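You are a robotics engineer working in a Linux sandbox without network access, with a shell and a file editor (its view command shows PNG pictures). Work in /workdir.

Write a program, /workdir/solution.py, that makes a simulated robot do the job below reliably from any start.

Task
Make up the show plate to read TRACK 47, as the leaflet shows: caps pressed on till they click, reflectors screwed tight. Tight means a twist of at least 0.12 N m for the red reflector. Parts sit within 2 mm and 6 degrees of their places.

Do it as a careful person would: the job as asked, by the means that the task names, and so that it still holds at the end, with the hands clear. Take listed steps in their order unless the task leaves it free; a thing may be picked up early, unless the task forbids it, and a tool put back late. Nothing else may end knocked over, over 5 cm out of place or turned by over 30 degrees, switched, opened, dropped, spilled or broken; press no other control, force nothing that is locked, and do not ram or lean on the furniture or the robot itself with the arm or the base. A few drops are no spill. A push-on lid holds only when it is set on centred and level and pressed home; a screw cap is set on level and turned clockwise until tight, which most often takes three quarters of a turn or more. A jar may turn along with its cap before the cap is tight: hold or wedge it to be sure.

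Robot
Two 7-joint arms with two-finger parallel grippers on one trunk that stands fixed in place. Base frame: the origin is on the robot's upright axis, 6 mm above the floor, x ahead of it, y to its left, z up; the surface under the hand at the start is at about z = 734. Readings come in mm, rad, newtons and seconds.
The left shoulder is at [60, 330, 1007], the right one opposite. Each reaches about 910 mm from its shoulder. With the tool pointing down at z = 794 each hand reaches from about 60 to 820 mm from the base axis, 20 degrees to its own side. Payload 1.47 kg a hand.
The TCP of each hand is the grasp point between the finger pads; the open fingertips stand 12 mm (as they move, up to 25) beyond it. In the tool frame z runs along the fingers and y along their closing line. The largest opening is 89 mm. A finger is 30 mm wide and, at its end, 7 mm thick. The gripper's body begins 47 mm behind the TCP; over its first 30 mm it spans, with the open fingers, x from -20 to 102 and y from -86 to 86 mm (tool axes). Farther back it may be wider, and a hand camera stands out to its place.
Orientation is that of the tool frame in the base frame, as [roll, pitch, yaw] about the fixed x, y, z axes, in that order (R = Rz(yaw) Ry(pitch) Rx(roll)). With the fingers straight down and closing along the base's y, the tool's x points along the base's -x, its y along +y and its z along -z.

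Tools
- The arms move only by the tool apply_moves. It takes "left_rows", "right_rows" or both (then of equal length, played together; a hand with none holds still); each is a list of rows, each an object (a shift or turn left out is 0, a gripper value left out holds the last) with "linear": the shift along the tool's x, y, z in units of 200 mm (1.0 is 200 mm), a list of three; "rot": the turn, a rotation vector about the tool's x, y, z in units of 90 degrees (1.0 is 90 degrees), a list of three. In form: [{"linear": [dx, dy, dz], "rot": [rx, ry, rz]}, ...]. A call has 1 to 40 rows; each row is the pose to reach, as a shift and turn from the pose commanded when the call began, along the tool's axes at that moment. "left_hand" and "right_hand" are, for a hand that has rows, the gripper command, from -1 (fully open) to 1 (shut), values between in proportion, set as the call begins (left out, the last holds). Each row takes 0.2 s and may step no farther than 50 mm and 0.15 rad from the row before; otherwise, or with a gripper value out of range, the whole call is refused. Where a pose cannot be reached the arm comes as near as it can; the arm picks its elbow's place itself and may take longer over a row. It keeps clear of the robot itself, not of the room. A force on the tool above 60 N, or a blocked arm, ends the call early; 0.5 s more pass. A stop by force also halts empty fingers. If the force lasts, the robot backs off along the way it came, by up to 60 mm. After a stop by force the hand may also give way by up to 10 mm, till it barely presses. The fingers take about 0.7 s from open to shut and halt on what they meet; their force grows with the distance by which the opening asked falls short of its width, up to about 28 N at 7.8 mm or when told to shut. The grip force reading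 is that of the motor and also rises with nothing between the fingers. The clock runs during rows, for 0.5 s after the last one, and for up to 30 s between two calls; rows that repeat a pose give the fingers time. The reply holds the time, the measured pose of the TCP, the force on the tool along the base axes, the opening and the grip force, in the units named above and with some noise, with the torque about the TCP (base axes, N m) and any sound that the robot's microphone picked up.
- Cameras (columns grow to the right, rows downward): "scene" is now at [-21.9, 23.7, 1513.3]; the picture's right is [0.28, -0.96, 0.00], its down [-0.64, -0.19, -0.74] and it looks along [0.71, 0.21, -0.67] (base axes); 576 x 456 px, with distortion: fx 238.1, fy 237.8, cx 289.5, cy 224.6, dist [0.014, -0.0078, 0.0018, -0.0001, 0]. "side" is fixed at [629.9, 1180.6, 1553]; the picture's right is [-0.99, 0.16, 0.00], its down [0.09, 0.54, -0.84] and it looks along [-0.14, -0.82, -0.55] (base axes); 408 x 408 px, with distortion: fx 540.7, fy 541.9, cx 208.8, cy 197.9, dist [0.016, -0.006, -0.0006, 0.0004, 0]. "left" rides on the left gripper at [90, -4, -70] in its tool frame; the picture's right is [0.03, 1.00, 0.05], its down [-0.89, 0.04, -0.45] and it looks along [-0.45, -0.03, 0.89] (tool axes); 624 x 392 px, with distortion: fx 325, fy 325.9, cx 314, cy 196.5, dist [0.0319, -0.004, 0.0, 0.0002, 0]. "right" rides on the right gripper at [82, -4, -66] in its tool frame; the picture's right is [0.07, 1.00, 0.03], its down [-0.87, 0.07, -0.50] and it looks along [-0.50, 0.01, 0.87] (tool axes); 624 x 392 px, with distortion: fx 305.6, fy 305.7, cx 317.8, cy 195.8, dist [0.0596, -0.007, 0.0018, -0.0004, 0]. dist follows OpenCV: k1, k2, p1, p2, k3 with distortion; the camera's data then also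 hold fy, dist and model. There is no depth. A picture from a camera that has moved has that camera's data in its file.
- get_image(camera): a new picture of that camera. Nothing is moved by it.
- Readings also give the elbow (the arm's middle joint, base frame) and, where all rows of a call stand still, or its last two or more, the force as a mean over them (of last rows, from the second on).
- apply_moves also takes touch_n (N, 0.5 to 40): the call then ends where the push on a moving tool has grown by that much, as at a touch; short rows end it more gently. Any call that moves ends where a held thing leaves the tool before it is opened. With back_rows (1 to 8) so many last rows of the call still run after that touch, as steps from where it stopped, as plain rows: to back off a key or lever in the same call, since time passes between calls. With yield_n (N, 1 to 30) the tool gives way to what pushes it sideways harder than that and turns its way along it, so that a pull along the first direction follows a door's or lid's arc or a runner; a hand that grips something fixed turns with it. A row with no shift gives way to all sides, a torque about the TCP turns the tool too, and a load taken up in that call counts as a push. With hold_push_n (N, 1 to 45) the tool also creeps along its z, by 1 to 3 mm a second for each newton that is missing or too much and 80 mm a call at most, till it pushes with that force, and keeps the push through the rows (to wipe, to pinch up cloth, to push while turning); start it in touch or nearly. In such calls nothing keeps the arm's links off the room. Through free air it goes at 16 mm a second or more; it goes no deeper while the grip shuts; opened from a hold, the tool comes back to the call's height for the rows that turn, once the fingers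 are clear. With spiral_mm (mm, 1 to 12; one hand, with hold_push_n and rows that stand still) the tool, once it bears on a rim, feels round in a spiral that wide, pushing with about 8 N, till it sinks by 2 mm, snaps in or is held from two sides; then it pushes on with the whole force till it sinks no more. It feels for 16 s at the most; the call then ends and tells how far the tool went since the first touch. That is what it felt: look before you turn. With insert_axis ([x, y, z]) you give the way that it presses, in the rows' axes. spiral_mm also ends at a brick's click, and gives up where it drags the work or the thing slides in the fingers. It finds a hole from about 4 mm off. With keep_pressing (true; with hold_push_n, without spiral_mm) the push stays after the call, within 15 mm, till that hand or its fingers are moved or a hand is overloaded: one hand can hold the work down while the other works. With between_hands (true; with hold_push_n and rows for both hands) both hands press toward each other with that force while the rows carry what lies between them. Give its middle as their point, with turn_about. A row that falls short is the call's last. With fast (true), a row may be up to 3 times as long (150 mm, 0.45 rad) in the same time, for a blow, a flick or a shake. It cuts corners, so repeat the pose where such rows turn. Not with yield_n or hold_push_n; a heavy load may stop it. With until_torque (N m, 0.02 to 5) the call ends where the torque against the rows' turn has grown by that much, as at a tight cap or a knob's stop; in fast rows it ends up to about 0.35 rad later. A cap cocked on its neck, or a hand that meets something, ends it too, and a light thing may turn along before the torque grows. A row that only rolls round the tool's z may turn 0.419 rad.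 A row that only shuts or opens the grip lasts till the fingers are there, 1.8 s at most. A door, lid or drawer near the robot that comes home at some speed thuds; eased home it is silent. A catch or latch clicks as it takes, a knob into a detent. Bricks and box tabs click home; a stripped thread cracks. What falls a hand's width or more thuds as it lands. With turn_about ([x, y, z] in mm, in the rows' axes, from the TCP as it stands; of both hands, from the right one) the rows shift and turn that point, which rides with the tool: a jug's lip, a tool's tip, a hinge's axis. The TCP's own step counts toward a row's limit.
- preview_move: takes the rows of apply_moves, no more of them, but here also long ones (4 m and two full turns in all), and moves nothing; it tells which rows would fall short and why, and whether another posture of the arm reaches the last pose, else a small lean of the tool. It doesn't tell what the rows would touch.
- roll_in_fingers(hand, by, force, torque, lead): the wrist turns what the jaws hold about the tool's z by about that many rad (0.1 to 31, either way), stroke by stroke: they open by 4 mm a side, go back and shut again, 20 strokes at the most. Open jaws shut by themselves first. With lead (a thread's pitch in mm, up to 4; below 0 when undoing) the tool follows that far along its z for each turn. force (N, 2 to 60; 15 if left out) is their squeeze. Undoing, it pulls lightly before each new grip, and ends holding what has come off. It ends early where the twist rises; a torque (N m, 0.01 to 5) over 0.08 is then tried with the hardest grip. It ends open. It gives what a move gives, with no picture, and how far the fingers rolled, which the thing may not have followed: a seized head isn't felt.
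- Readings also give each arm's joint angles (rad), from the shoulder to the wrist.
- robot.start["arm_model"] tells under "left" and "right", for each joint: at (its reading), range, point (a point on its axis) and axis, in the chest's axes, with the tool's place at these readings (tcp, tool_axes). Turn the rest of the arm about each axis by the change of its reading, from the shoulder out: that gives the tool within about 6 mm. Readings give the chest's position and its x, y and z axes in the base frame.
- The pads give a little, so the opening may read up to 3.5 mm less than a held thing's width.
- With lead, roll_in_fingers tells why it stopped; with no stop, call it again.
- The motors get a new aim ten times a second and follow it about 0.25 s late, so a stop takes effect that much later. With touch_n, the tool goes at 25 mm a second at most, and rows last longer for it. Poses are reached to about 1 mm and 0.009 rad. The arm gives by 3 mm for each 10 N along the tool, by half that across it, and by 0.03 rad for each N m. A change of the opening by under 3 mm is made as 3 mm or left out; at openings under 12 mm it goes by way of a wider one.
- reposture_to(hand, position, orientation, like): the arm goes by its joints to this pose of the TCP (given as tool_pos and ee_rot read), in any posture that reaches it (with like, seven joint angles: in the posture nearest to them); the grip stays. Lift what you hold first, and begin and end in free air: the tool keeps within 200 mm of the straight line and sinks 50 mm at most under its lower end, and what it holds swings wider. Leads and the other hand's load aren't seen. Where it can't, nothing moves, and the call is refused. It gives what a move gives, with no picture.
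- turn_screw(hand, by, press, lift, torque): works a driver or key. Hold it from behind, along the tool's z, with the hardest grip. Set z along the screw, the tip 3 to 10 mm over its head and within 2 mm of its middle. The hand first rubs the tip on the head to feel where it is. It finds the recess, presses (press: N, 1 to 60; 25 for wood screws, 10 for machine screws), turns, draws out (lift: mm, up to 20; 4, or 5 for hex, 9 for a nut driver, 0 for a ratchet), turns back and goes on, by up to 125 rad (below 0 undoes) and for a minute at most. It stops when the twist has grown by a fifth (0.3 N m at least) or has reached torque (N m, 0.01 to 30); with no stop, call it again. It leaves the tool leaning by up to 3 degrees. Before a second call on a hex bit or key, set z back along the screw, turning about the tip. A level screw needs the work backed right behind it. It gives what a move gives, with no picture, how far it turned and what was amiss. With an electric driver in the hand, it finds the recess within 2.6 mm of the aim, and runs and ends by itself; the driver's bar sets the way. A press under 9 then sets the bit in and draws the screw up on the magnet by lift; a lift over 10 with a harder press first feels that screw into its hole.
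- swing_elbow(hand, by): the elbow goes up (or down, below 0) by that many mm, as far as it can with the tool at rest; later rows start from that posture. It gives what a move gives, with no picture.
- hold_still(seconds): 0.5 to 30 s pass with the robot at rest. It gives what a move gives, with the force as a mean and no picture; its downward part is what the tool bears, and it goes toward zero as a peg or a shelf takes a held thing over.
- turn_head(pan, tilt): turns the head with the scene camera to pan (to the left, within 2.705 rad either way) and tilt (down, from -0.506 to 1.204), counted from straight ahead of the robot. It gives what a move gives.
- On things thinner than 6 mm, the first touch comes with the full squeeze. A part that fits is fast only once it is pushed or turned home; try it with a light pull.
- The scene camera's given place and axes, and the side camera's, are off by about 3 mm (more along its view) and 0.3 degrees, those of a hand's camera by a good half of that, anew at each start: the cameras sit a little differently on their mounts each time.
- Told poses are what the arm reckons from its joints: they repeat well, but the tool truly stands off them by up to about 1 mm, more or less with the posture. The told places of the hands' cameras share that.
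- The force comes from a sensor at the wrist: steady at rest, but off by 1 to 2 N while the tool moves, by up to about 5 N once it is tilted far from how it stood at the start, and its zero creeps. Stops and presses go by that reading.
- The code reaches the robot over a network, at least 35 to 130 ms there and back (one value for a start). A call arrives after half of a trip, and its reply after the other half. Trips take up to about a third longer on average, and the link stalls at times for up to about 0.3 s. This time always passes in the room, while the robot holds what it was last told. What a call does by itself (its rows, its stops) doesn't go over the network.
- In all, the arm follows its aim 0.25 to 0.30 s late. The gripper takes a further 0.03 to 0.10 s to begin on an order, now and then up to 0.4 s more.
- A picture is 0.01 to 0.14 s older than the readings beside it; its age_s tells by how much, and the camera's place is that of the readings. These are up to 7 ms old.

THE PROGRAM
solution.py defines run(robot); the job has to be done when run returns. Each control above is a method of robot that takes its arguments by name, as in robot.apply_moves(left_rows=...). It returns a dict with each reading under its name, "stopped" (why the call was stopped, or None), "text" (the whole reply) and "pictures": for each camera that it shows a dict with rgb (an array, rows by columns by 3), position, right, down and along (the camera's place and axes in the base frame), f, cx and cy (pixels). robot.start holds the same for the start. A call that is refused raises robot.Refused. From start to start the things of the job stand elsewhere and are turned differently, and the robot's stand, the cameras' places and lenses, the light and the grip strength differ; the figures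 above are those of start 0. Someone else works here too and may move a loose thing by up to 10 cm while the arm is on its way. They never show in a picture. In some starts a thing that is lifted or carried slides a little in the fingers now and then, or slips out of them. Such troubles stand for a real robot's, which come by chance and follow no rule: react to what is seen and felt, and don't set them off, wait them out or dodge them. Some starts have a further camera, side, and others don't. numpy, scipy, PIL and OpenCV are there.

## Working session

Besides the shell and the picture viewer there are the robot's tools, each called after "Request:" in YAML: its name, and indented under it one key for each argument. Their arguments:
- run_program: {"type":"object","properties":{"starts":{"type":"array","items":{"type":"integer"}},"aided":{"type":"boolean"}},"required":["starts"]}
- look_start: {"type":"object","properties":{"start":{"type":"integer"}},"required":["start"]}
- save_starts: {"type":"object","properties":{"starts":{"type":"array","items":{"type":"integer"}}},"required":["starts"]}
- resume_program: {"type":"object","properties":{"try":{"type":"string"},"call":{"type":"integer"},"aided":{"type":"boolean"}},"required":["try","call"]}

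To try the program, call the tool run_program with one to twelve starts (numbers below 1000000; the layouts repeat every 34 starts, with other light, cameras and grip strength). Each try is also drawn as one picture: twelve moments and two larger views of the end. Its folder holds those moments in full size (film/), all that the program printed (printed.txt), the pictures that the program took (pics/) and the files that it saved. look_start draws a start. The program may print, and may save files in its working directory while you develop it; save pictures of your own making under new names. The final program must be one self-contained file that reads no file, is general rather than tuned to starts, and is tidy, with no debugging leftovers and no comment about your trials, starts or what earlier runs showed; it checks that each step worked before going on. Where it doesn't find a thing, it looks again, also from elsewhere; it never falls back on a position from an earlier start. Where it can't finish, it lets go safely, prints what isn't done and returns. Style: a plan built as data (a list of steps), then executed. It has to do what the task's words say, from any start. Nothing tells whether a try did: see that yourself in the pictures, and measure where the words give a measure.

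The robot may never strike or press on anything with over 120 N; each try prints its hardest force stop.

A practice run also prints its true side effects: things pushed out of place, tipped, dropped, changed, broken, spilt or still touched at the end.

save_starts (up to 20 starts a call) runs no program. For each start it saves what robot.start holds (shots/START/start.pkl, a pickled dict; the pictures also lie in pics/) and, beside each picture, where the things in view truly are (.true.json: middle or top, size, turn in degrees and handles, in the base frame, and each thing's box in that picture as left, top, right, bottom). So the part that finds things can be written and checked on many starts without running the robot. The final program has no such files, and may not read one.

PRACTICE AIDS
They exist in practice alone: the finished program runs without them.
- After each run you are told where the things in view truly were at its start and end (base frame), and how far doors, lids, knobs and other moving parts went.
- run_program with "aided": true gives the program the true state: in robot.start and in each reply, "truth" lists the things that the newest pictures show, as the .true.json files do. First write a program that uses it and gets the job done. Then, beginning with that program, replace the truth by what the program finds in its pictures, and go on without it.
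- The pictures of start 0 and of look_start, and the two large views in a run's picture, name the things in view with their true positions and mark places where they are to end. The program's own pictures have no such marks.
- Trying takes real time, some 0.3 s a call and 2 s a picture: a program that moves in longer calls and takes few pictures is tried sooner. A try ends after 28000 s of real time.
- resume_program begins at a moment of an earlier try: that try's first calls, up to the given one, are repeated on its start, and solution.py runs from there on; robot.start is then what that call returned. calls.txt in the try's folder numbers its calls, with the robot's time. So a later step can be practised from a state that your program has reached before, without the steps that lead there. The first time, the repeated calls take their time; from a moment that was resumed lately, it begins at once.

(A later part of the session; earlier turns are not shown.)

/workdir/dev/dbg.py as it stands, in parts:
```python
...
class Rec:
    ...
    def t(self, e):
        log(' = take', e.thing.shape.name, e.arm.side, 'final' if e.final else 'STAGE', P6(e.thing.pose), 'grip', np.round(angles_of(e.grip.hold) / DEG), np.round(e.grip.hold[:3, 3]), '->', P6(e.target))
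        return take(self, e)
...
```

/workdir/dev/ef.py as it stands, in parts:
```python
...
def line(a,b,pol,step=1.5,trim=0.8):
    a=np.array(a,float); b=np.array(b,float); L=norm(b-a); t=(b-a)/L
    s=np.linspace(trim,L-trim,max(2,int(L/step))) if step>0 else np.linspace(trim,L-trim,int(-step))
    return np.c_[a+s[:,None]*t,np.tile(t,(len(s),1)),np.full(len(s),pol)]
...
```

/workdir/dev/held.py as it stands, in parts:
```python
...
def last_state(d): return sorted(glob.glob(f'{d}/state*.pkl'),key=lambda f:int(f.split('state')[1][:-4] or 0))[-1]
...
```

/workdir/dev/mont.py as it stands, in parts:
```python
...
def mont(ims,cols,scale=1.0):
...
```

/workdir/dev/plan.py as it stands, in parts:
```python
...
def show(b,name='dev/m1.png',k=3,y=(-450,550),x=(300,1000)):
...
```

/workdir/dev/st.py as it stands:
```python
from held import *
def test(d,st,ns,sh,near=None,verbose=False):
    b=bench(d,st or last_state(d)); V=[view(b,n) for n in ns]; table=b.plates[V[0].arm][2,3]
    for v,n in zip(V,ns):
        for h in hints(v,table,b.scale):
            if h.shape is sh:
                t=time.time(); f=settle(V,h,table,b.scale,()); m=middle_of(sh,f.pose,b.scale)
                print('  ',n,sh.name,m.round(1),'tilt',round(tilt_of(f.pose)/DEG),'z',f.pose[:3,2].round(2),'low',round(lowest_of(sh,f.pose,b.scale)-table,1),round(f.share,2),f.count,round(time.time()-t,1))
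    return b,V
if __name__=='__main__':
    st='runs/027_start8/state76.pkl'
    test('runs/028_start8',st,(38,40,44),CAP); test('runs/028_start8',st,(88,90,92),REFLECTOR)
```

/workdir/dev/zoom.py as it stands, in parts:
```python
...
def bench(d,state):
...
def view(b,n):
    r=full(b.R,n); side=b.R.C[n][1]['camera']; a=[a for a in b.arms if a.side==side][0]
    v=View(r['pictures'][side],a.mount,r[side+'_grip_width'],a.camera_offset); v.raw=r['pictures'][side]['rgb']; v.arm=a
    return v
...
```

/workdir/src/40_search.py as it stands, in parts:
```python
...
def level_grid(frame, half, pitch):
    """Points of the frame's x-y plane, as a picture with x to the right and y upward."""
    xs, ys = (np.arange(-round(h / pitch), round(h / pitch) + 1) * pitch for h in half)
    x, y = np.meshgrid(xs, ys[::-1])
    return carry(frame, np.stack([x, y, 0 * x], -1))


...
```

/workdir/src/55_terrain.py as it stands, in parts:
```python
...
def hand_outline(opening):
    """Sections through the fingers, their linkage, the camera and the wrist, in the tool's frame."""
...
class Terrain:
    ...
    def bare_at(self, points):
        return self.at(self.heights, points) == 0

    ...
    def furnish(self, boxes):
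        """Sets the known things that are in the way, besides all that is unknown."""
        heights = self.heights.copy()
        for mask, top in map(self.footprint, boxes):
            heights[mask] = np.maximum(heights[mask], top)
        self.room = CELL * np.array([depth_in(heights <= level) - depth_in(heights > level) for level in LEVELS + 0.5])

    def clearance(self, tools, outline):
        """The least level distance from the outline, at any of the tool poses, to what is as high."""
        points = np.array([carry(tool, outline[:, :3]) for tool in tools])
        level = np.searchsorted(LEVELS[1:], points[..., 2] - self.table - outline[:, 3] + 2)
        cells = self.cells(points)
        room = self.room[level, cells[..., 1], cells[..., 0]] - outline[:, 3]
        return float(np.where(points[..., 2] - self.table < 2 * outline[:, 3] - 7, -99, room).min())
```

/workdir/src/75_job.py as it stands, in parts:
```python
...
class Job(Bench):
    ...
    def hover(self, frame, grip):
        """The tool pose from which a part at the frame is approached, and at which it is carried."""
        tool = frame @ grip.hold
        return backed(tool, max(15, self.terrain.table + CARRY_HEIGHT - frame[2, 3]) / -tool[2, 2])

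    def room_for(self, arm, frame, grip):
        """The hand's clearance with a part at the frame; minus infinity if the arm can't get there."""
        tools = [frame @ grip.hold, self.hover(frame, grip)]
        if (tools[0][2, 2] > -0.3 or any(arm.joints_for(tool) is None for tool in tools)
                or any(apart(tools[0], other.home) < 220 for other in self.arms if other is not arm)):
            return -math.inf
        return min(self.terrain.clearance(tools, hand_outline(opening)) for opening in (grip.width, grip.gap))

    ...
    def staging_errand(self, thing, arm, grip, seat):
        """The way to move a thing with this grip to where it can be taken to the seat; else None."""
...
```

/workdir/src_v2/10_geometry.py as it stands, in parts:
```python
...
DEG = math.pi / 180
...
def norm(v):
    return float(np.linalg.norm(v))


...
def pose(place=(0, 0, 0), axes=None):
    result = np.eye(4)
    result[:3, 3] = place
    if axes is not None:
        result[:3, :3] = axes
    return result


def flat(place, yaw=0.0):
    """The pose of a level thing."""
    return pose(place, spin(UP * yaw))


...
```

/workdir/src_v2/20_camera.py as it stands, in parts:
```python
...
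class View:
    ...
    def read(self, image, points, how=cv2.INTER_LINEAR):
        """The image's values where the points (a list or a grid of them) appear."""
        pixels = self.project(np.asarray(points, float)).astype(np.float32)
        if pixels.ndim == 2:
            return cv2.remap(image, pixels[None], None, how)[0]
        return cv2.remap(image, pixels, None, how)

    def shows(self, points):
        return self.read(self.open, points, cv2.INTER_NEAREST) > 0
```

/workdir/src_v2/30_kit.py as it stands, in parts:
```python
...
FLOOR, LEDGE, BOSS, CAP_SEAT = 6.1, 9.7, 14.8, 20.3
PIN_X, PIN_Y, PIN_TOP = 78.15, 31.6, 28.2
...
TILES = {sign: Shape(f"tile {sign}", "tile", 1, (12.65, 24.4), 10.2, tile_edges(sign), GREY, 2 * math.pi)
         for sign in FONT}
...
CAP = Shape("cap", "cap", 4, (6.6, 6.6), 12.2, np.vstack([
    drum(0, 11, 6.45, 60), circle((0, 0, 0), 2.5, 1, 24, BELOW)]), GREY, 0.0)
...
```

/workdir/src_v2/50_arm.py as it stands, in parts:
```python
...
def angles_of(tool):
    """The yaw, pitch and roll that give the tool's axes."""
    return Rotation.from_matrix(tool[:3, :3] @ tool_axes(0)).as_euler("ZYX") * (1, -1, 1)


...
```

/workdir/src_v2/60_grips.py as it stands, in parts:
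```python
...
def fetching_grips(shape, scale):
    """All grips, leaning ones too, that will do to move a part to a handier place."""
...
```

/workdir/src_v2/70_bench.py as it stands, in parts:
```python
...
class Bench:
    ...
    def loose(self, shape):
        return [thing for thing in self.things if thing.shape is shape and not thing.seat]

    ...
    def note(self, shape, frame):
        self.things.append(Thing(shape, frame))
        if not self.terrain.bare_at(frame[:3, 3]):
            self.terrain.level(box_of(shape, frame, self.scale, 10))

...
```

Request:
run_program:
  starts: [1,4,6,10,12,17,24,27]
  aided: true

```text
start 1: the program ran to its end; ended at 784 s after 479 calls; force stops 0; side effects: none; picture: runs/033_start1/film.png
truly, at the start (base frame, mm): letter t tile middle [427.0, 360.0, 736.0], turned 143.0 degrees; letter r tile middle [406.0, 266.0, 736.0], turned 77.0 degrees; letter a tile middle [424.0, 105.0, 736.0], turned -141.0 degrees; letter c tile middle [708.0, 352.0, 736.0], turned -28.0 degrees; letter k tile middle [586.0, 399.0, 736.0], turned 4.0 degrees; figure four tile middle [682.0, 185.0, 736.0], turned -79.0 degrees; figure seven tile middle [738.0, 250.0, 736.0], turned 150.0 degrees; clamp rail middle [665.0, 30.0, 736.0], turned -83.0 degrees; clamp rail middle [763.0, 5.0, 736.0], turned 92.0 degrees; black push cap middle [553.0, -280.0, 737.0], turned -169.0 degrees; black push cap middle [815.0, -238.0, 737.0], turned -152.0 degrees; black push cap middle [698.0, -105.0, 737.0], turned 129.0 degrees; black push cap middle [462.0, -211.0, 737.0], turned 52.0 degrees; red reflector middle [683.0, -345.0, 739.0], turned 37.0 degrees; red reflector middle [580.0, -225.0, 739.0], turned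 152.0 degrees; show plate back middle [585.0, 10.0, 746.0], turned -90.0 degrees
truly, at the end (base frame, mm): letter t tile middle [585.0, 100.0, 742.0], turned -90.0 degrees; letter r tile middle [585.0, 72.0, 742.0], turned -90.0 degrees; letter a tile middle [585.0, 44.0, 742.0], turned -90.0 degrees; letter c tile middle [585.0, 16.0, 742.0], turned -90.0 degrees; letter k tile middle [586.0, -13.0, 742.0], turned -90.0 degrees; figure four tile middle [586.0, -51.0, 742.0], turned -90.0 degrees; figure seven tile middle [586.0, -79.0, 742.0], turned -90.0 degrees; clamp rail middle [617.0, 11.0, 746.0], turned -90.0 degrees; clamp rail middle [554.0, 10.0, 746.0], turned 90.0 degrees; black push cap middle [616.0, 89.0, 758.0], turned -124.0 degrees; black push cap middle [553.0, 89.0, 758.0], turned 39.0 degrees; red reflector middle [683.0, -345.0, 739.0], turned 37.0 degrees; red reflector middle [580.0, -225.0, 739.0], turned 152.0 degrees; figure one tile middle [506.0, 255.0, 736.0], turned -84.0 degrees; letter p tile middle [578.0, 296.0, 736.0], turned -113.0 degrees; purple bolt pot middle [521.0, 436.0, 758.0], turned -139.0 degrees
Stopped, since neither hand can get at the cap. Not done: press the bottom right cap on; screw the left reflector tight; screw the right reflector tight.

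start 4: the program ran to its end; ended at 1189 s after 654 calls; force stops 0; side effects: none; picture: runs/033_start4/film.png
truly, at the start (base frame, mm): letter t tile middle [460.0, 150.0, 746.0], turned -42.0 degrees; letter r tile middle [691.0, 156.0, 746.0], turned 121.0 degrees; letter a tile middle [691.0, 310.0, 746.0], turned -3.0 degrees; letter c tile middle [736.0, 116.0, 746.0], turned -119.0 degrees; letter k tile middle [524.0, 308.0, 746.0], turned -36.0 degrees; figure four tile middle [770.0, -2.0, 746.0], turned -160.0 degrees; figure seven tile middle [859.0, 164.0, 746.0], turned -162.0 degrees; clamp rail middle [543.0, -125.0, 746.0], turned 85.0 degrees; clamp rail middle [768.0, -160.0, 746.0], turned -56.0 degrees; black push cap middle [609.0, -323.0, 747.0], turned -5.0 degrees; black push cap middle [463.0, -422.0, 747.0], turned -72.0 degrees; black push cap middle [713.0, -443.0, 747.0], turned 41.0 degrees; black push cap middle [443.0, -305.0, 747.0], turned 86.0 degrees; red reflector middle [699.0, -377.0, 750.0], turned 106.0 degrees; red reflector middle [669.0, -473.0, 750.0], turned 131.0 degrees; figure one tile middle [575.0, 123.0, 746.0], turned -129.0 degrees
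truly, at the end (base frame, mm): letter t tile middle [635.0, -18.0, 753.0], turned -89.0 degrees; letter r tile middle [636.0, -47.0, 753.0], turned -90.0 degrees; letter a tile middle [636.0, -75.0, 753.0], turned -89.0 degrees; letter c tile middle [636.0, -103.0, 753.0], turned -89.0 degrees; letter k tile middle [637.0, -131.0, 753.0], turned -89.0 degrees; figure four tile middle [637.0, -169.0, 753.0], turned -89.0 degrees; figure seven tile middle [637.0, -198.0, 753.0], turned -89.0 degrees; clamp rail middle [668.0, -107.0, 756.0], turned 91.0 degrees; clamp rail middle [605.0, -109.0, 756.0], turned -90.0 degrees; black push cap middle [604.0, -30.0, 768.0], turned 42.0 degrees; black push cap middle [668.0, -185.0, 768.0], turned 86.0 degrees; red reflector middle [637.0, -228.0, 764.0], turned 175.0 degrees; red reflector middle [635.0, 12.0, 764.0], turned -115.0 degrees; purple bolt pot middle [588.0, 350.0, 768.0], turned -120.0 degrees; gold bolt pot middle [539.0, 457.0, 768.0], turned 36.0 degrees; blue bolt pot middle [621.0, 422.0, 768.0], turned 101.0 degrees
The tile T needs a closer look.
Done: the plate reads TRACK 47.

start 6: the program ran to its end; ended at 1281 s after 652 calls; force stops 0; side effects: none; picture: runs/033_start6/film.png
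truly, at the start (base frame, mm): letter t tile middle [594.0, 393.0, 751.0], turned 114.0 degrees; letter r tile middle [455.0, 300.0, 751.0], turned -114.0 degrees; letter a tile middle [763.0, 403.0, 751.0], turned -40.0 degrees; letter c tile middle [735.0, 280.0, 751.0], turned 115.0 degrees; letter k tile middle [828.0, 348.0, 751.0], turned -47.0 degrees; figure four tile middle [668.0, 217.0, 751.0], turned -75.0 degrees; figure seven tile middle [570.0, 223.0, 751.0], turned -35.0 degrees; clamp rail middle [763.0, 93.0, 752.0], turned -102.0 degrees; clamp rail middle [829.0, 138.0, 752.0], turned -83.0 degrees; black push cap middle [551.0, 75.0, 752.0], turned -178.0 degrees; black push cap middle [632.0, -223.0, 752.0], turned 161.0 degrees; black push cap middle [520.0, -108.0, 752.0], turned -166.0 degrees; black push cap middle [659.0, -339.0, 752.0], turned 51.0 degrees; red reflector middle [722.0, -235.0, 755.0], turned 143.0 degrees; red reflector middle [702.0, -160.0, 755.0], turned -74.0 degrees; show plate back middle [653.0, 26.0, 762.0], turned -89.0 degrees
truly, at the end (base frame, mm): letter t tile middle [652.0, 116.0, 758.0], turned -89.0 degrees; letter r tile middle [652.0, 87.0, 758.0], turned -89.0 degrees; letter a tile middle [653.0, 59.0, 758.0], turned -89.0 degrees; letter c tile middle [653.0, 30.0, 758.0], turned -89.0 degrees; letter k tile middle [654.0, 2.0, 758.0], turned -89.0 degrees; figure four tile middle [654.0, -37.0, 758.0], turned -89.0 degrees; figure seven tile middle [654.0, -65.0, 758.0], turned -89.0 degrees; clamp rail middle [685.0, 26.0, 762.0], turned -89.0 degrees; clamp rail middle [622.0, 25.0, 762.0], turned -89.0 degrees; black push cap middle [684.0, 105.0, 774.0], turned -177.0 degrees; black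 push cap middle [623.0, -54.0, 774.0], turned 161.0 degrees; black push cap middle [686.0, -53.0, 774.0], turned -164.0 degrees; black push cap middle [621.0, 104.0, 774.0], turned 96.0 degrees; red reflector middle [655.0, -96.0, 770.0], turned -58.0 degrees; red reflector middle [652.0, 147.0, 770.0], turned -5.0 degrees; purple bolt pot middle [581.0, 495.0, 776.0], turned -116.0 degrees
Done: the plate reads TRACK 47.

start 10: the program ran to its end; ended at 451 s after 259 calls; force stops 0; side effects: none; picture: runs/033_start10/film.png
truly, at the start (base frame, mm): letter t tile middle [683.0, 71.0, 750.0], turned 15.0 degrees; letter r tile middle [421.0, 205.0, 750.0], turned 60.0 degrees; letter a tile middle [439.0, -49.0, 750.0], turned -3.0 degrees; letter c tile middle [682.0, 160.0, 750.0], turned -67.0 degrees; letter k tile middle [513.0, -138.0, 750.0], turned 2.0 degrees; figure four tile middle [854.0, 221.0, 750.0], turned -169.0 degrees; figure seven tile middle [763.0, 188.0, 750.0], turned -45.0 degrees; clamp rail middle [742.0, -103.0, 750.0], turned -103.0 degrees; clamp rail middle [690.0, -419.0, 750.0], turned 71.0 degrees; black push cap middle [509.0, -324.0, 751.0], turned 55.0 degrees; black push cap middle [622.0, -491.0, 751.0], turned 3.0 degrees; black push cap middle [571.0, -459.0, 751.0], turned -140.0 degrees; black push cap middle [747.0, -264.0, 751.0], turned 4.0 degrees; red reflector middle [451.0, -179.0, 754.0], turned -128.0 degrees; red reflector middle [649.0, -318.0, 754.0], turned 32.0 degrees; figure one tile middle [550.0, 153.0, 750.0], turned -147.0 degrees
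truly, at the end (base frame, mm): letter t tile middle [616.0, -13.0, 757.0], turned -88.0 degrees; letter r tile middle [618.0, -41.0, 757.0], turned -88.0 degrees; letter a tile middle [619.0, -69.0, 757.0], turned -88.0 degrees; letter c tile middle [620.0, -97.0, 757.0], turned -88.0 degrees; letter k tile middle [620.0, -126.0, 757.0], turned -88.0 degrees; figure four tile middle [842.0, 165.0, 750.0], turned -169.0 degrees; figure seven tile middle [763.0, 188.0, 750.0], turned -45.0 degrees; clamp rail middle [742.0, -103.0, 750.0], turned -103.0 degrees; clamp rail middle [690.0, -419.0, 750.0], turned 71.0 degrees; black push cap middle [509.0, -324.0, 751.0], turned 55.0 degrees; black push cap middle [622.0, -491.0, 751.0], turned 3.0 degrees; black push cap middle [571.0, -459.0, 751.0], turned -140.0 degrees; black push cap middle [747.0, -264.0, 751.0], turned 4.0 degrees; red reflector middle [451.0, -179.0, 754.0], turned -128.0 degrees; red reflector middle [649.0, -318.0, 754.0], turned 32.0 degrees; purple bolt pot middle [575.0, 336.0, 775.0], turned -168.0 degrees
Once more, since the part slipped from the left hand.
Once more, since the tile 4 has moved.
Stopped, since neither hand can get at the tile 4. Not done: lay tile 4 in its pocket; lay tile 7 in its pocket; check the tiles; lay the top clamp rail over its pins; lay the bottom clamp rail over its pins; check the rails; press the top left cap on; press the bottom left cap on; press the top right cap on; press the bottom right cap on; screw the left reflector tight; screw the right reflector tight.

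start 12: the program ran to its end; ended at 1178 s after 643 calls; force stops 0; side effects: none; picture: runs/033_start12/film.png
truly, at the start (base frame, mm): letter t tile middle [722.0, 312.0, 751.0], turned 42.0 degrees; letter r tile middle [729.0, 184.0, 751.0], turned 161.0 degrees; letter a tile middle [707.0, -33.0, 751.0], turned -179.0 degrees; letter c tile middle [662.0, 185.0, 751.0], turned -95.0 degrees; letter k tile middle [699.0, 252.0, 751.0], turned 90.0 degrees; figure four tile middle [492.0, 275.0, 751.0], turned -23.0 degrees; figure seven tile middle [575.0, 328.0, 751.0], turned 52.0 degrees; clamp rail middle [512.0, -21.0, 752.0], turned -81.0 degrees; clamp rail middle [792.0, -44.0, 752.0], turned -87.0 degrees; black push cap middle [594.0, -282.0, 752.0], turned 104.0 degrees; black push cap middle [691.0, -227.0, 752.0], turned 168.0 degrees; black push cap middle [754.0, -267.0, 752.0], turned -179.0 degrees; black push cap middle [631.0, -442.0, 752.0], turned -24.0 degrees; red reflector middle [674.0, -297.0, 755.0], turned 53.0 degrees; red reflector middle [697.0, -107.0, 755.0], turned -59.0 degrees; show plate back middle [607.0, -56.0, 762.0], turned -85.0 degrees
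truly, at the end (base frame, mm): letter t tile middle [600.0, 35.0, 758.0], turned -85.0 degrees; letter r tile middle [602.0, 6.0, 758.0], turned -85.0 degrees; letter a tile middle [605.0, -23.0, 758.0], turned -85.0 degrees; letter c tile middle [607.0, -51.0, 758.0], turned -85.0 degrees; letter k tile middle [610.0, -80.0, 758.0], turned -85.0 degrees; figure four tile middle [613.0, -118.0, 758.0], turned -85.0 degrees; figure seven tile middle [615.0, -147.0, 758.0], turned -85.0 degrees; clamp rail middle [639.0, -54.0, 761.0], turned -85.0 degrees; clamp rail middle [576.0, -59.0, 761.0], turned -85.0 degrees; black push cap middle [569.0, 20.0, 774.0], turned 154.0 degrees; black push cap middle [646.0, -132.0, 774.0], turned 172.0 degrees; black push cap middle [583.0, -138.0, 774.0], turned -132.0 degrees; red reflector middle [597.0, 65.0, 770.0], turned 139.0 degrees; red reflector middle [618.0, -178.0, 770.0], turned -19.0 degrees; purple bolt pot middle [469.0, 391.0, 775.0], turned -169.0 degrees; blue bolt pot middle [552.0, 402.0, 775.0], turned 154.0 degrees
Once more, since the part slipped from the left hand.
Once more, since the rail has moved.
Done: the plate reads TRACK 47.

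start 17: the program ran to its end; ended at 1222 s after 678 calls; force stops 0; side effects: none; picture: runs/033_start17/film.png
truly, at the start (base frame, mm): letter t tile middle [724.0, 332.0, 738.0], turned -127.0 degrees; letter r tile middle [700.0, 157.0, 738.0], turned -133.0 degrees; letter a tile middle [608.0, 137.0, 738.0], turned -90.0 degrees; letter c tile middle [508.0, 14.0, 738.0], turned 171.0 degrees; letter k tile middle [375.0, 171.0, 738.0], turned 53.0 degrees; figure four tile middle [456.0, 76.0, 738.0], turned -119.0 degrees; figure seven tile middle [728.0, 246.0, 738.0], turned -1.0 degrees; clamp rail middle [825.0, -266.0, 738.0], turned 103.0 degrees; clamp rail middle [768.0, 31.0, 738.0], turned -81.0 degrees; black push cap middle [471.0, -197.0, 739.0], turned -15.0 degrees; black push cap middle [467.0, -143.0, 739.0], turned -118.0 degrees; black push cap middle [706.0, -99.0, 739.0], turned 80.0 degrees; black push cap middle [795.0, -149.0, 739.0], turned 110.0 degrees; red reflector middle [688.0, -206.0, 742.0], turned -17.0 degrees; red reflector middle [449.0, -83.0, 742.0], turned -130.0 degrees; figure one tile middle [530.0, 197.0, 738.0], turned -56.0 degrees
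truly, at the end (base frame, mm): letter t tile middle [618.0, 34.0, 745.0], turned -84.0 degrees; letter r tile middle [621.0, 7.0, 745.0], turned -84.0 degrees; letter a tile middle [624.0, -19.0, 745.0], turned -83.0 degrees; letter c tile middle [627.0, -46.0, 745.0], turned -83.0 degrees; letter k tile middle [630.0, -73.0, 745.0], turned -84.0 degrees; figure four tile middle [634.0, -109.0, 745.0], turned -84.0 degrees; figure seven tile middle [637.0, -135.0, 745.0], turned -84.0 degrees; clamp rail middle [598.0, -54.0, 748.0], turned 96.0 degrees; clamp rail middle [657.0, -47.0, 748.0], turned -84.0 degrees; black push cap middle [590.0, 20.0, 759.0], turned -9.0 degrees; black push cap middle [649.0, 26.0, 759.0], turned -112.0 degrees; black push cap middle [665.0, -121.0, 759.0], turned 86.0 degrees; black push cap middle [607.0, -128.0, 759.0], turned 26.0 degrees; red reflector middle [640.0, -164.0, 756.0], turned 94.0 degrees; red reflector middle [615.0, 63.0, 756.0], turned -19.0 degrees; purple bolt pot middle [515.0, 412.0, 763.0], turned -53.0 degrees
The rail needs a closer look.
Once more, since something is in the fingers' way.
Done: the plate reads TRACK 47.

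start 24: the program ran to its end; ended at 152 s after 78 calls; force stops 0; side effects: none; picture: runs/033_start24/film.png
truly, at the start (base frame, mm): letter t tile middle [851.0, 68.0, 736.0], turned 50.0 degrees; letter r tile middle [710.0, 27.0, 736.0], turned 137.0 degrees; letter a tile middle [498.0, 293.0, 736.0], turned -22.0 degrees; letter c tile middle [650.0, 70.0, 736.0], turned -57.0 degrees; letter k tile middle [760.0, 127.0, 736.0], turned 87.0 degrees; figure four tile middle [479.0, 185.0, 736.0], turned 122.0 degrees; figure seven tile middle [619.0, 309.0, 736.0], turned 79.0 degrees; clamp rail middle [653.0, -107.0, 736.0], turned -85.0 degrees; clamp rail middle [711.0, -144.0, 736.0], turned 95.0 degrees; black push cap middle [436.0, -256.0, 737.0], turned -93.0 degrees; black push cap middle [521.0, -351.0, 737.0], turned 102.0 degrees; black push cap middle [414.0, -207.0, 737.0], turned -75.0 degrees; black push cap middle [567.0, -316.0, 737.0], turned -95.0 degrees; red reflector middle [485.0, -289.0, 739.0], turned 179.0 degrees; red reflector middle [441.0, -141.0, 739.0], turned -13.0 degrees; figure one tile middle [503.0, 120.0, 736.0], turned -76.0 degrees
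truly, at the end (base frame, mm): letter t tile middle [851.0, 68.0, 736.0], turned 50.0 degrees; letter r tile middle [710.0, 27.0, 736.0], turned 137.0 degrees; letter a tile middle [498.0, 293.0, 736.0], turned -22.0 degrees; letter c tile middle [650.0, 70.0, 736.0], turned -57.0 degrees; letter k tile middle [760.0, 127.0, 736.0], turned 87.0 degrees; figure four tile middle [479.0, 185.0, 736.0], turned 122.0 degrees; figure seven tile middle [619.0, 309.0, 736.0], turned 79.0 degrees; clamp rail middle [653.0, -107.0, 736.0], turned -85.0 degrees; clamp rail middle [711.0, -144.0, 736.0], turned 95.0 degrees; black push cap middle [436.0, -256.0, 737.0], turned -93.0 degrees; black push cap middle [521.0, -351.0, 737.0], turned 102.0 degrees; black push cap middle [414.0, -207.0, 737.0], turned -75.0 degrees; black push cap middle [567.0, -316.0, 737.0], turned -95.0 degrees; red reflector middle [485.0, -289.0, 739.0], turned 179.0 degrees; red reflector middle [441.0, -141.0, 739.0], turned -13.0 degrees; purple bolt pot middle [552.0, 359.0, 761.0], turned -119.0 degrees
Stopped, since neither hand can get at the tile T. Not done: lay tile T in its pocket; lay tile R in its pocket; lay tile A in its pocket; lay tile C in its pocket; lay tile K in its pocket; lay tile 4 in its pocket; lay tile 7 in its pocket; check the tiles; lay the top clamp rail over its pins; lay the bottom clamp rail over its pins; check the rails; press the top left cap on; press the bottom left cap on; press the top right cap on; press the bottom right cap on; screw the left reflector tight; screw the right reflector tight.

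start 27: the program ran to its end; ended at 608 s after 302 calls; force stops 0; side effects: none; picture: runs/033_start27/film.png
truly, at the start (base frame, mm): letter t tile middle [424.0, 5.0, 752.0], turned 7.0 degrees; letter r tile middle [569.0, 278.0, 752.0], turned -47.0 degrees; letter a tile middle [670.0, 301.0, 752.0], turned 160.0 degrees; letter c tile middle [760.0, 42.0, 752.0], turned 165.0 degrees; letter k tile middle [754.0, 134.0, 752.0], turned 36.0 degrees; figure four tile middle [798.0, 179.0, 752.0], turned -143.0 degrees; figure seven tile middle [465.0, 219.0, 752.0], turned -51.0 degrees; clamp rail middle [687.0, -84.0, 753.0], turned -97.0 degrees; clamp rail middle [732.0, -122.0, 753.0], turned -97.0 degrees; black push cap middle [608.0, -321.0, 753.0], turned -96.0 degrees; black push cap middle [696.0, -259.0, 753.0], turned 72.0 degrees; black push cap middle [712.0, 47.0, 753.0], turned -20.0 degrees; black push cap middle [499.0, -318.0, 753.0], turned 40.0 degrees; red reflector middle [370.0, -272.0, 756.0], turned -4.0 degrees; red reflector middle [447.0, -407.0, 756.0], turned 156.0 degrees; figure one tile middle [607.0, 148.0, 752.0], turned -157.0 degrees
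truly, at the end (base frame, mm): letter t tile middle [603.0, -4.0, 759.0], turned -95.0 degrees; letter r tile middle [600.0, -32.0, 759.0], turned -95.0 degrees; letter a tile middle [670.0, 301.0, 752.0], turned 160.0 degrees; letter c tile middle [760.0, 42.0, 752.0], turned 165.0 degrees; letter k tile middle [754.0, 134.0, 752.0], turned 36.0 degrees; figure four tile middle [798.0, 179.0, 752.0], turned -143.0 degrees; figure seven tile middle [465.0, 219.0, 752.0], turned -51.0 degrees; clamp rail middle [687.0, -84.0, 753.0], turned -97.0 degrees; clamp rail middle [732.0, -122.0, 753.0], turned -97.0 degrees; black push cap middle [608.0, -321.0, 753.0], turned -96.0 degrees; black push cap middle [696.0, -259.0, 753.0], turned 72.0 degrees; black push cap middle [712.0, 47.0, 753.0], turned -20.0 degrees; black push cap middle [499.0, -318.0, 753.0], turned 40.0 degrees; red reflector middle [370.0, -272.0, 756.0], turned -4.0 degrees; red reflector middle [447.0, -407.0, 756.0], turned 156.0 degrees; purple bolt pot middle [602.0, 342.0, 775.0], turned -150.0 degrees
Once more, since the tile T has moved.
Once more, since the part slipped from the left hand.
Stopped, since no tile A is to be seen. Not done: lay tile A in its pocket; lay tile C in its pocket; lay tile K in its pocket; lay tile 4 in its pocket; lay tile 7 in its pocket; check the tiles; lay the top clamp rail over its pins; lay the bottom clamp rail over its pins; check the rails; press the top left cap on; press the bottom left cap on; press the top right cap on; press the bottom right cap on; screw the left reflector tight; screw the right reflector tight.
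```

```bash
cd /workdir; cat > dev/t8.py <<'E'
from st import *
ims=[]
for s in (1,10,24):
    b=job(s,last_state(f'runs/033_start{s}')); ims.append(show(b,None,2,y=(-450,450),x=(500,1100)))
pics=[cv2.resize(cv2.imread(glob.glob(f'shots/{s}/pics/*scene.png')[0])[60:300,130:490],(ims[0].shape[1],ims[0].shape[0])) for s in (1,10,24)]
cv2.imwrite('dev/m1.png',mont(ims+pics,3,0.85))
E
python3 dev/t8.py
```

```text
(no output)
```

View /workdir/dev/m1.png

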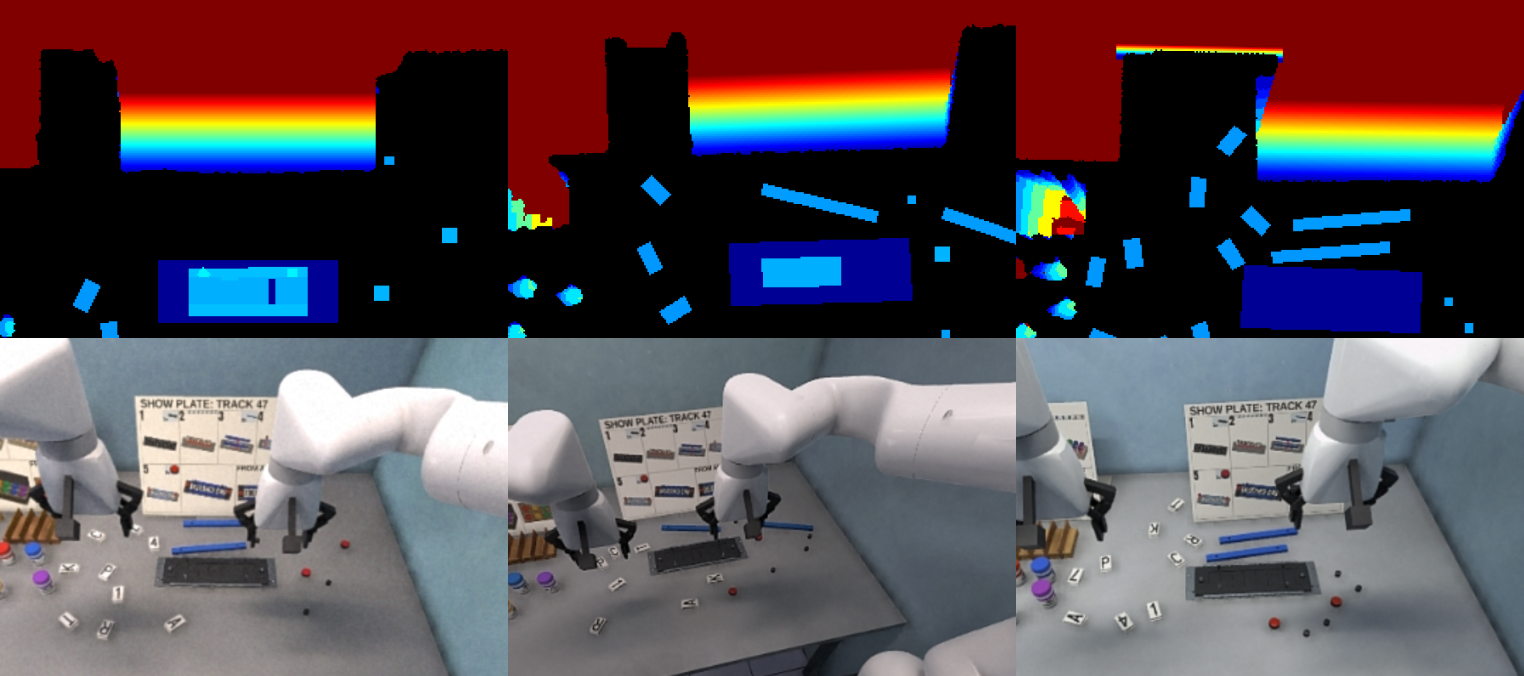

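```bash
cd /workdir && grep "= found" runs/033_start10/log.txt | tail -1; cat > dev/t9.py <<'E'
from st import *
def why(b,t,seat,n=6):
    b.furnish(t); L=[]
    for a,g in itertools.product(b.arms,fetching_grips(t.shape,b.scale)):
        T=t.pose@g.hold; r=b.room_for(a,t.pose,g)
        if r>-1e9: L.append((r,a,g,T))
    L.sort(key=lambda l:-l[0]); print(t.shape.name,t.pose[:2,3].round(),'reachable',len(L))
    for r,a,g,T in L[:n]:
        o=hand_outline(g.gap); c=[b.terrain.clearance([T,b.hover(t.pose,g)],o[i:i+1]) for i in range(len(o))]
        t0=time.time(); e=b.staging_errand(t,a,g,seat)
        print('  ',round(r,1),a.side,(angles_of(T)/DEG).round(),'w',round(g.width),'worst',o[np.argmin(c)].round(),'staging',e and e.target[:2,3].round(),round(time.time()-t0,1))
if __name__=='__main__':
    b=job(1,last_state('runs/033_start1')); why(b,b.loose(CAP)[0],(PIN_X,-PIN_Y,CAP_SEAT))
    b=job(24,last_state('runs/033_start24')); why(b,b.loose(TILES['T'])[0],(-89.85,0,FLOOR))
    b=job(10,last_state('runs/033_start10')); b.note(TILES['4'],flat((842,165,b.terrain.table),-169*DEG)); why(b,b.loose(TILES['4'])[0],(61.55,0,FLOOR))
E
python3 dev/t9.py
```

```text
 = found [('tile 4', '[841.2  164.37 745.86] [   0.     0.  -169.1]')]
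cap [ 814. -239.] reachable 51
   -11.0 right [-135.  -40.    0.] w 13 worst [ 15. -21.  24.   2.] staging [490.  10.] 0.0
   -11.0 right [60. 24. -0.] w 13 worst [-15.  21.  24.   2.] staging [490.  10.] 0.0
   -11.0 right [60. 32.  0.] w 13 worst [-15.  21.  24.   2.] staging [490.  10.] 0.0
   -11.4 right [45. 16.  0.] w 13 worst [-15.  28.  10.   3.] staging [490.  10.] 0.0
   -11.4 right [45. 32.  0.] w 13 worst [-15.  28.  10.   3.] staging [490.  10.] 0.0
   -12.0 right [15. 32.  0.] w 13 worst [-15.  28.  10.   3.] staging [490.  10.] 0.0
tile T [849.  68.] reachable 5
   -11.2 left [140. -40.   0.] w 25 worst [ 97.  26. -47.   7.] staging [448. -45.] 0.0
   -17.8 left [140. -40.  -6.] w 25 worst [ 97.  26. -47.   7.] staging [447. -74.] 0.0
   -31.0 left [140. -32. -11.] w 25 worst [110.  26. -47.   7.] staging [447. -74.] 0.0
   -99.0 left [-40.  40.   0.] w 25 worst [ 97. -26. -47.   7.] staging None 0.1
   -99.0 left [-40.  40.   6.] w 25 worst [ 97. -26. -47.   7.] staging None 0.1
tile 4 [842. 165.] reachable 30
   -14.0 left [-169.  -40.   -0.] w 43 worst [ 16.  56. -12.   5.] staging [490.  13.] 0.0
   -18.2 left [-169.  -40.   -0.] w 43 worst [ 16.  56. -12.   5.] staging [491. -17.] 0.0
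   -18.2 left [-169.  -32.    0.] w 43 worst [ 16.  56. -12.   5.] staging [ 524. -106.] 0.0
   -18.2 left [11. 32. -0.] w 43 worst [-16. -56. -12.   5.] staging [ 524. -106.] 0.0
   -18.2 left [-169.  -24.    0.] w 43 worst [ 16.  56. -12.   5.] staging [ 524. -106.] 0.0
   -18.2 left [11. 24. -0.] w 43 worst [-16. -56. -12.   5.] staging [ 524. -106.] 0.0
```

```bash
cd /workdir && cat > dev/t8.py <<'E'
from st import *
ims=[]
for s,p in ((1,(815,-238)),(10,(842,165)),(24,(851,68))):
    d=f'runs/033_start{s}'; b=bench(d,last_state(d)); P=np.array([*p,b.terrain.table])
    V=[view(b,n) for n in b.R.files if n<80 or (s==10 and n>235)]; V=sorted((v for v in V if v.shows([P])[0]),key=lambda v:norm(v.eye-P))[:2]
    for v in V:
        g=level_grid(flat(P,-90*DEG),(75,75),0.4); im=np.ascontiguousarray(v.read(v.raw,g)[...,::-1])
        m=np.uint8(b.terrain.bare_at(g)); im[cv2.morphologyEx(m,cv2.MORPH_GRADIENT,np.ones((2,2)))>0]=(0,0,255)
        cv2.putText(im,str(v.eye.round()),(4,20),0,0.5,(0,255,255),1); cv2.line(im,(10,360),(35,360),(0,255,255),2); ims.append(im)
cv2.imwrite('dev/m1.png',mont(ims[::2]+ims[1::2],3,1))
E
python3 dev/t8.py
```

```text
(no output)
```

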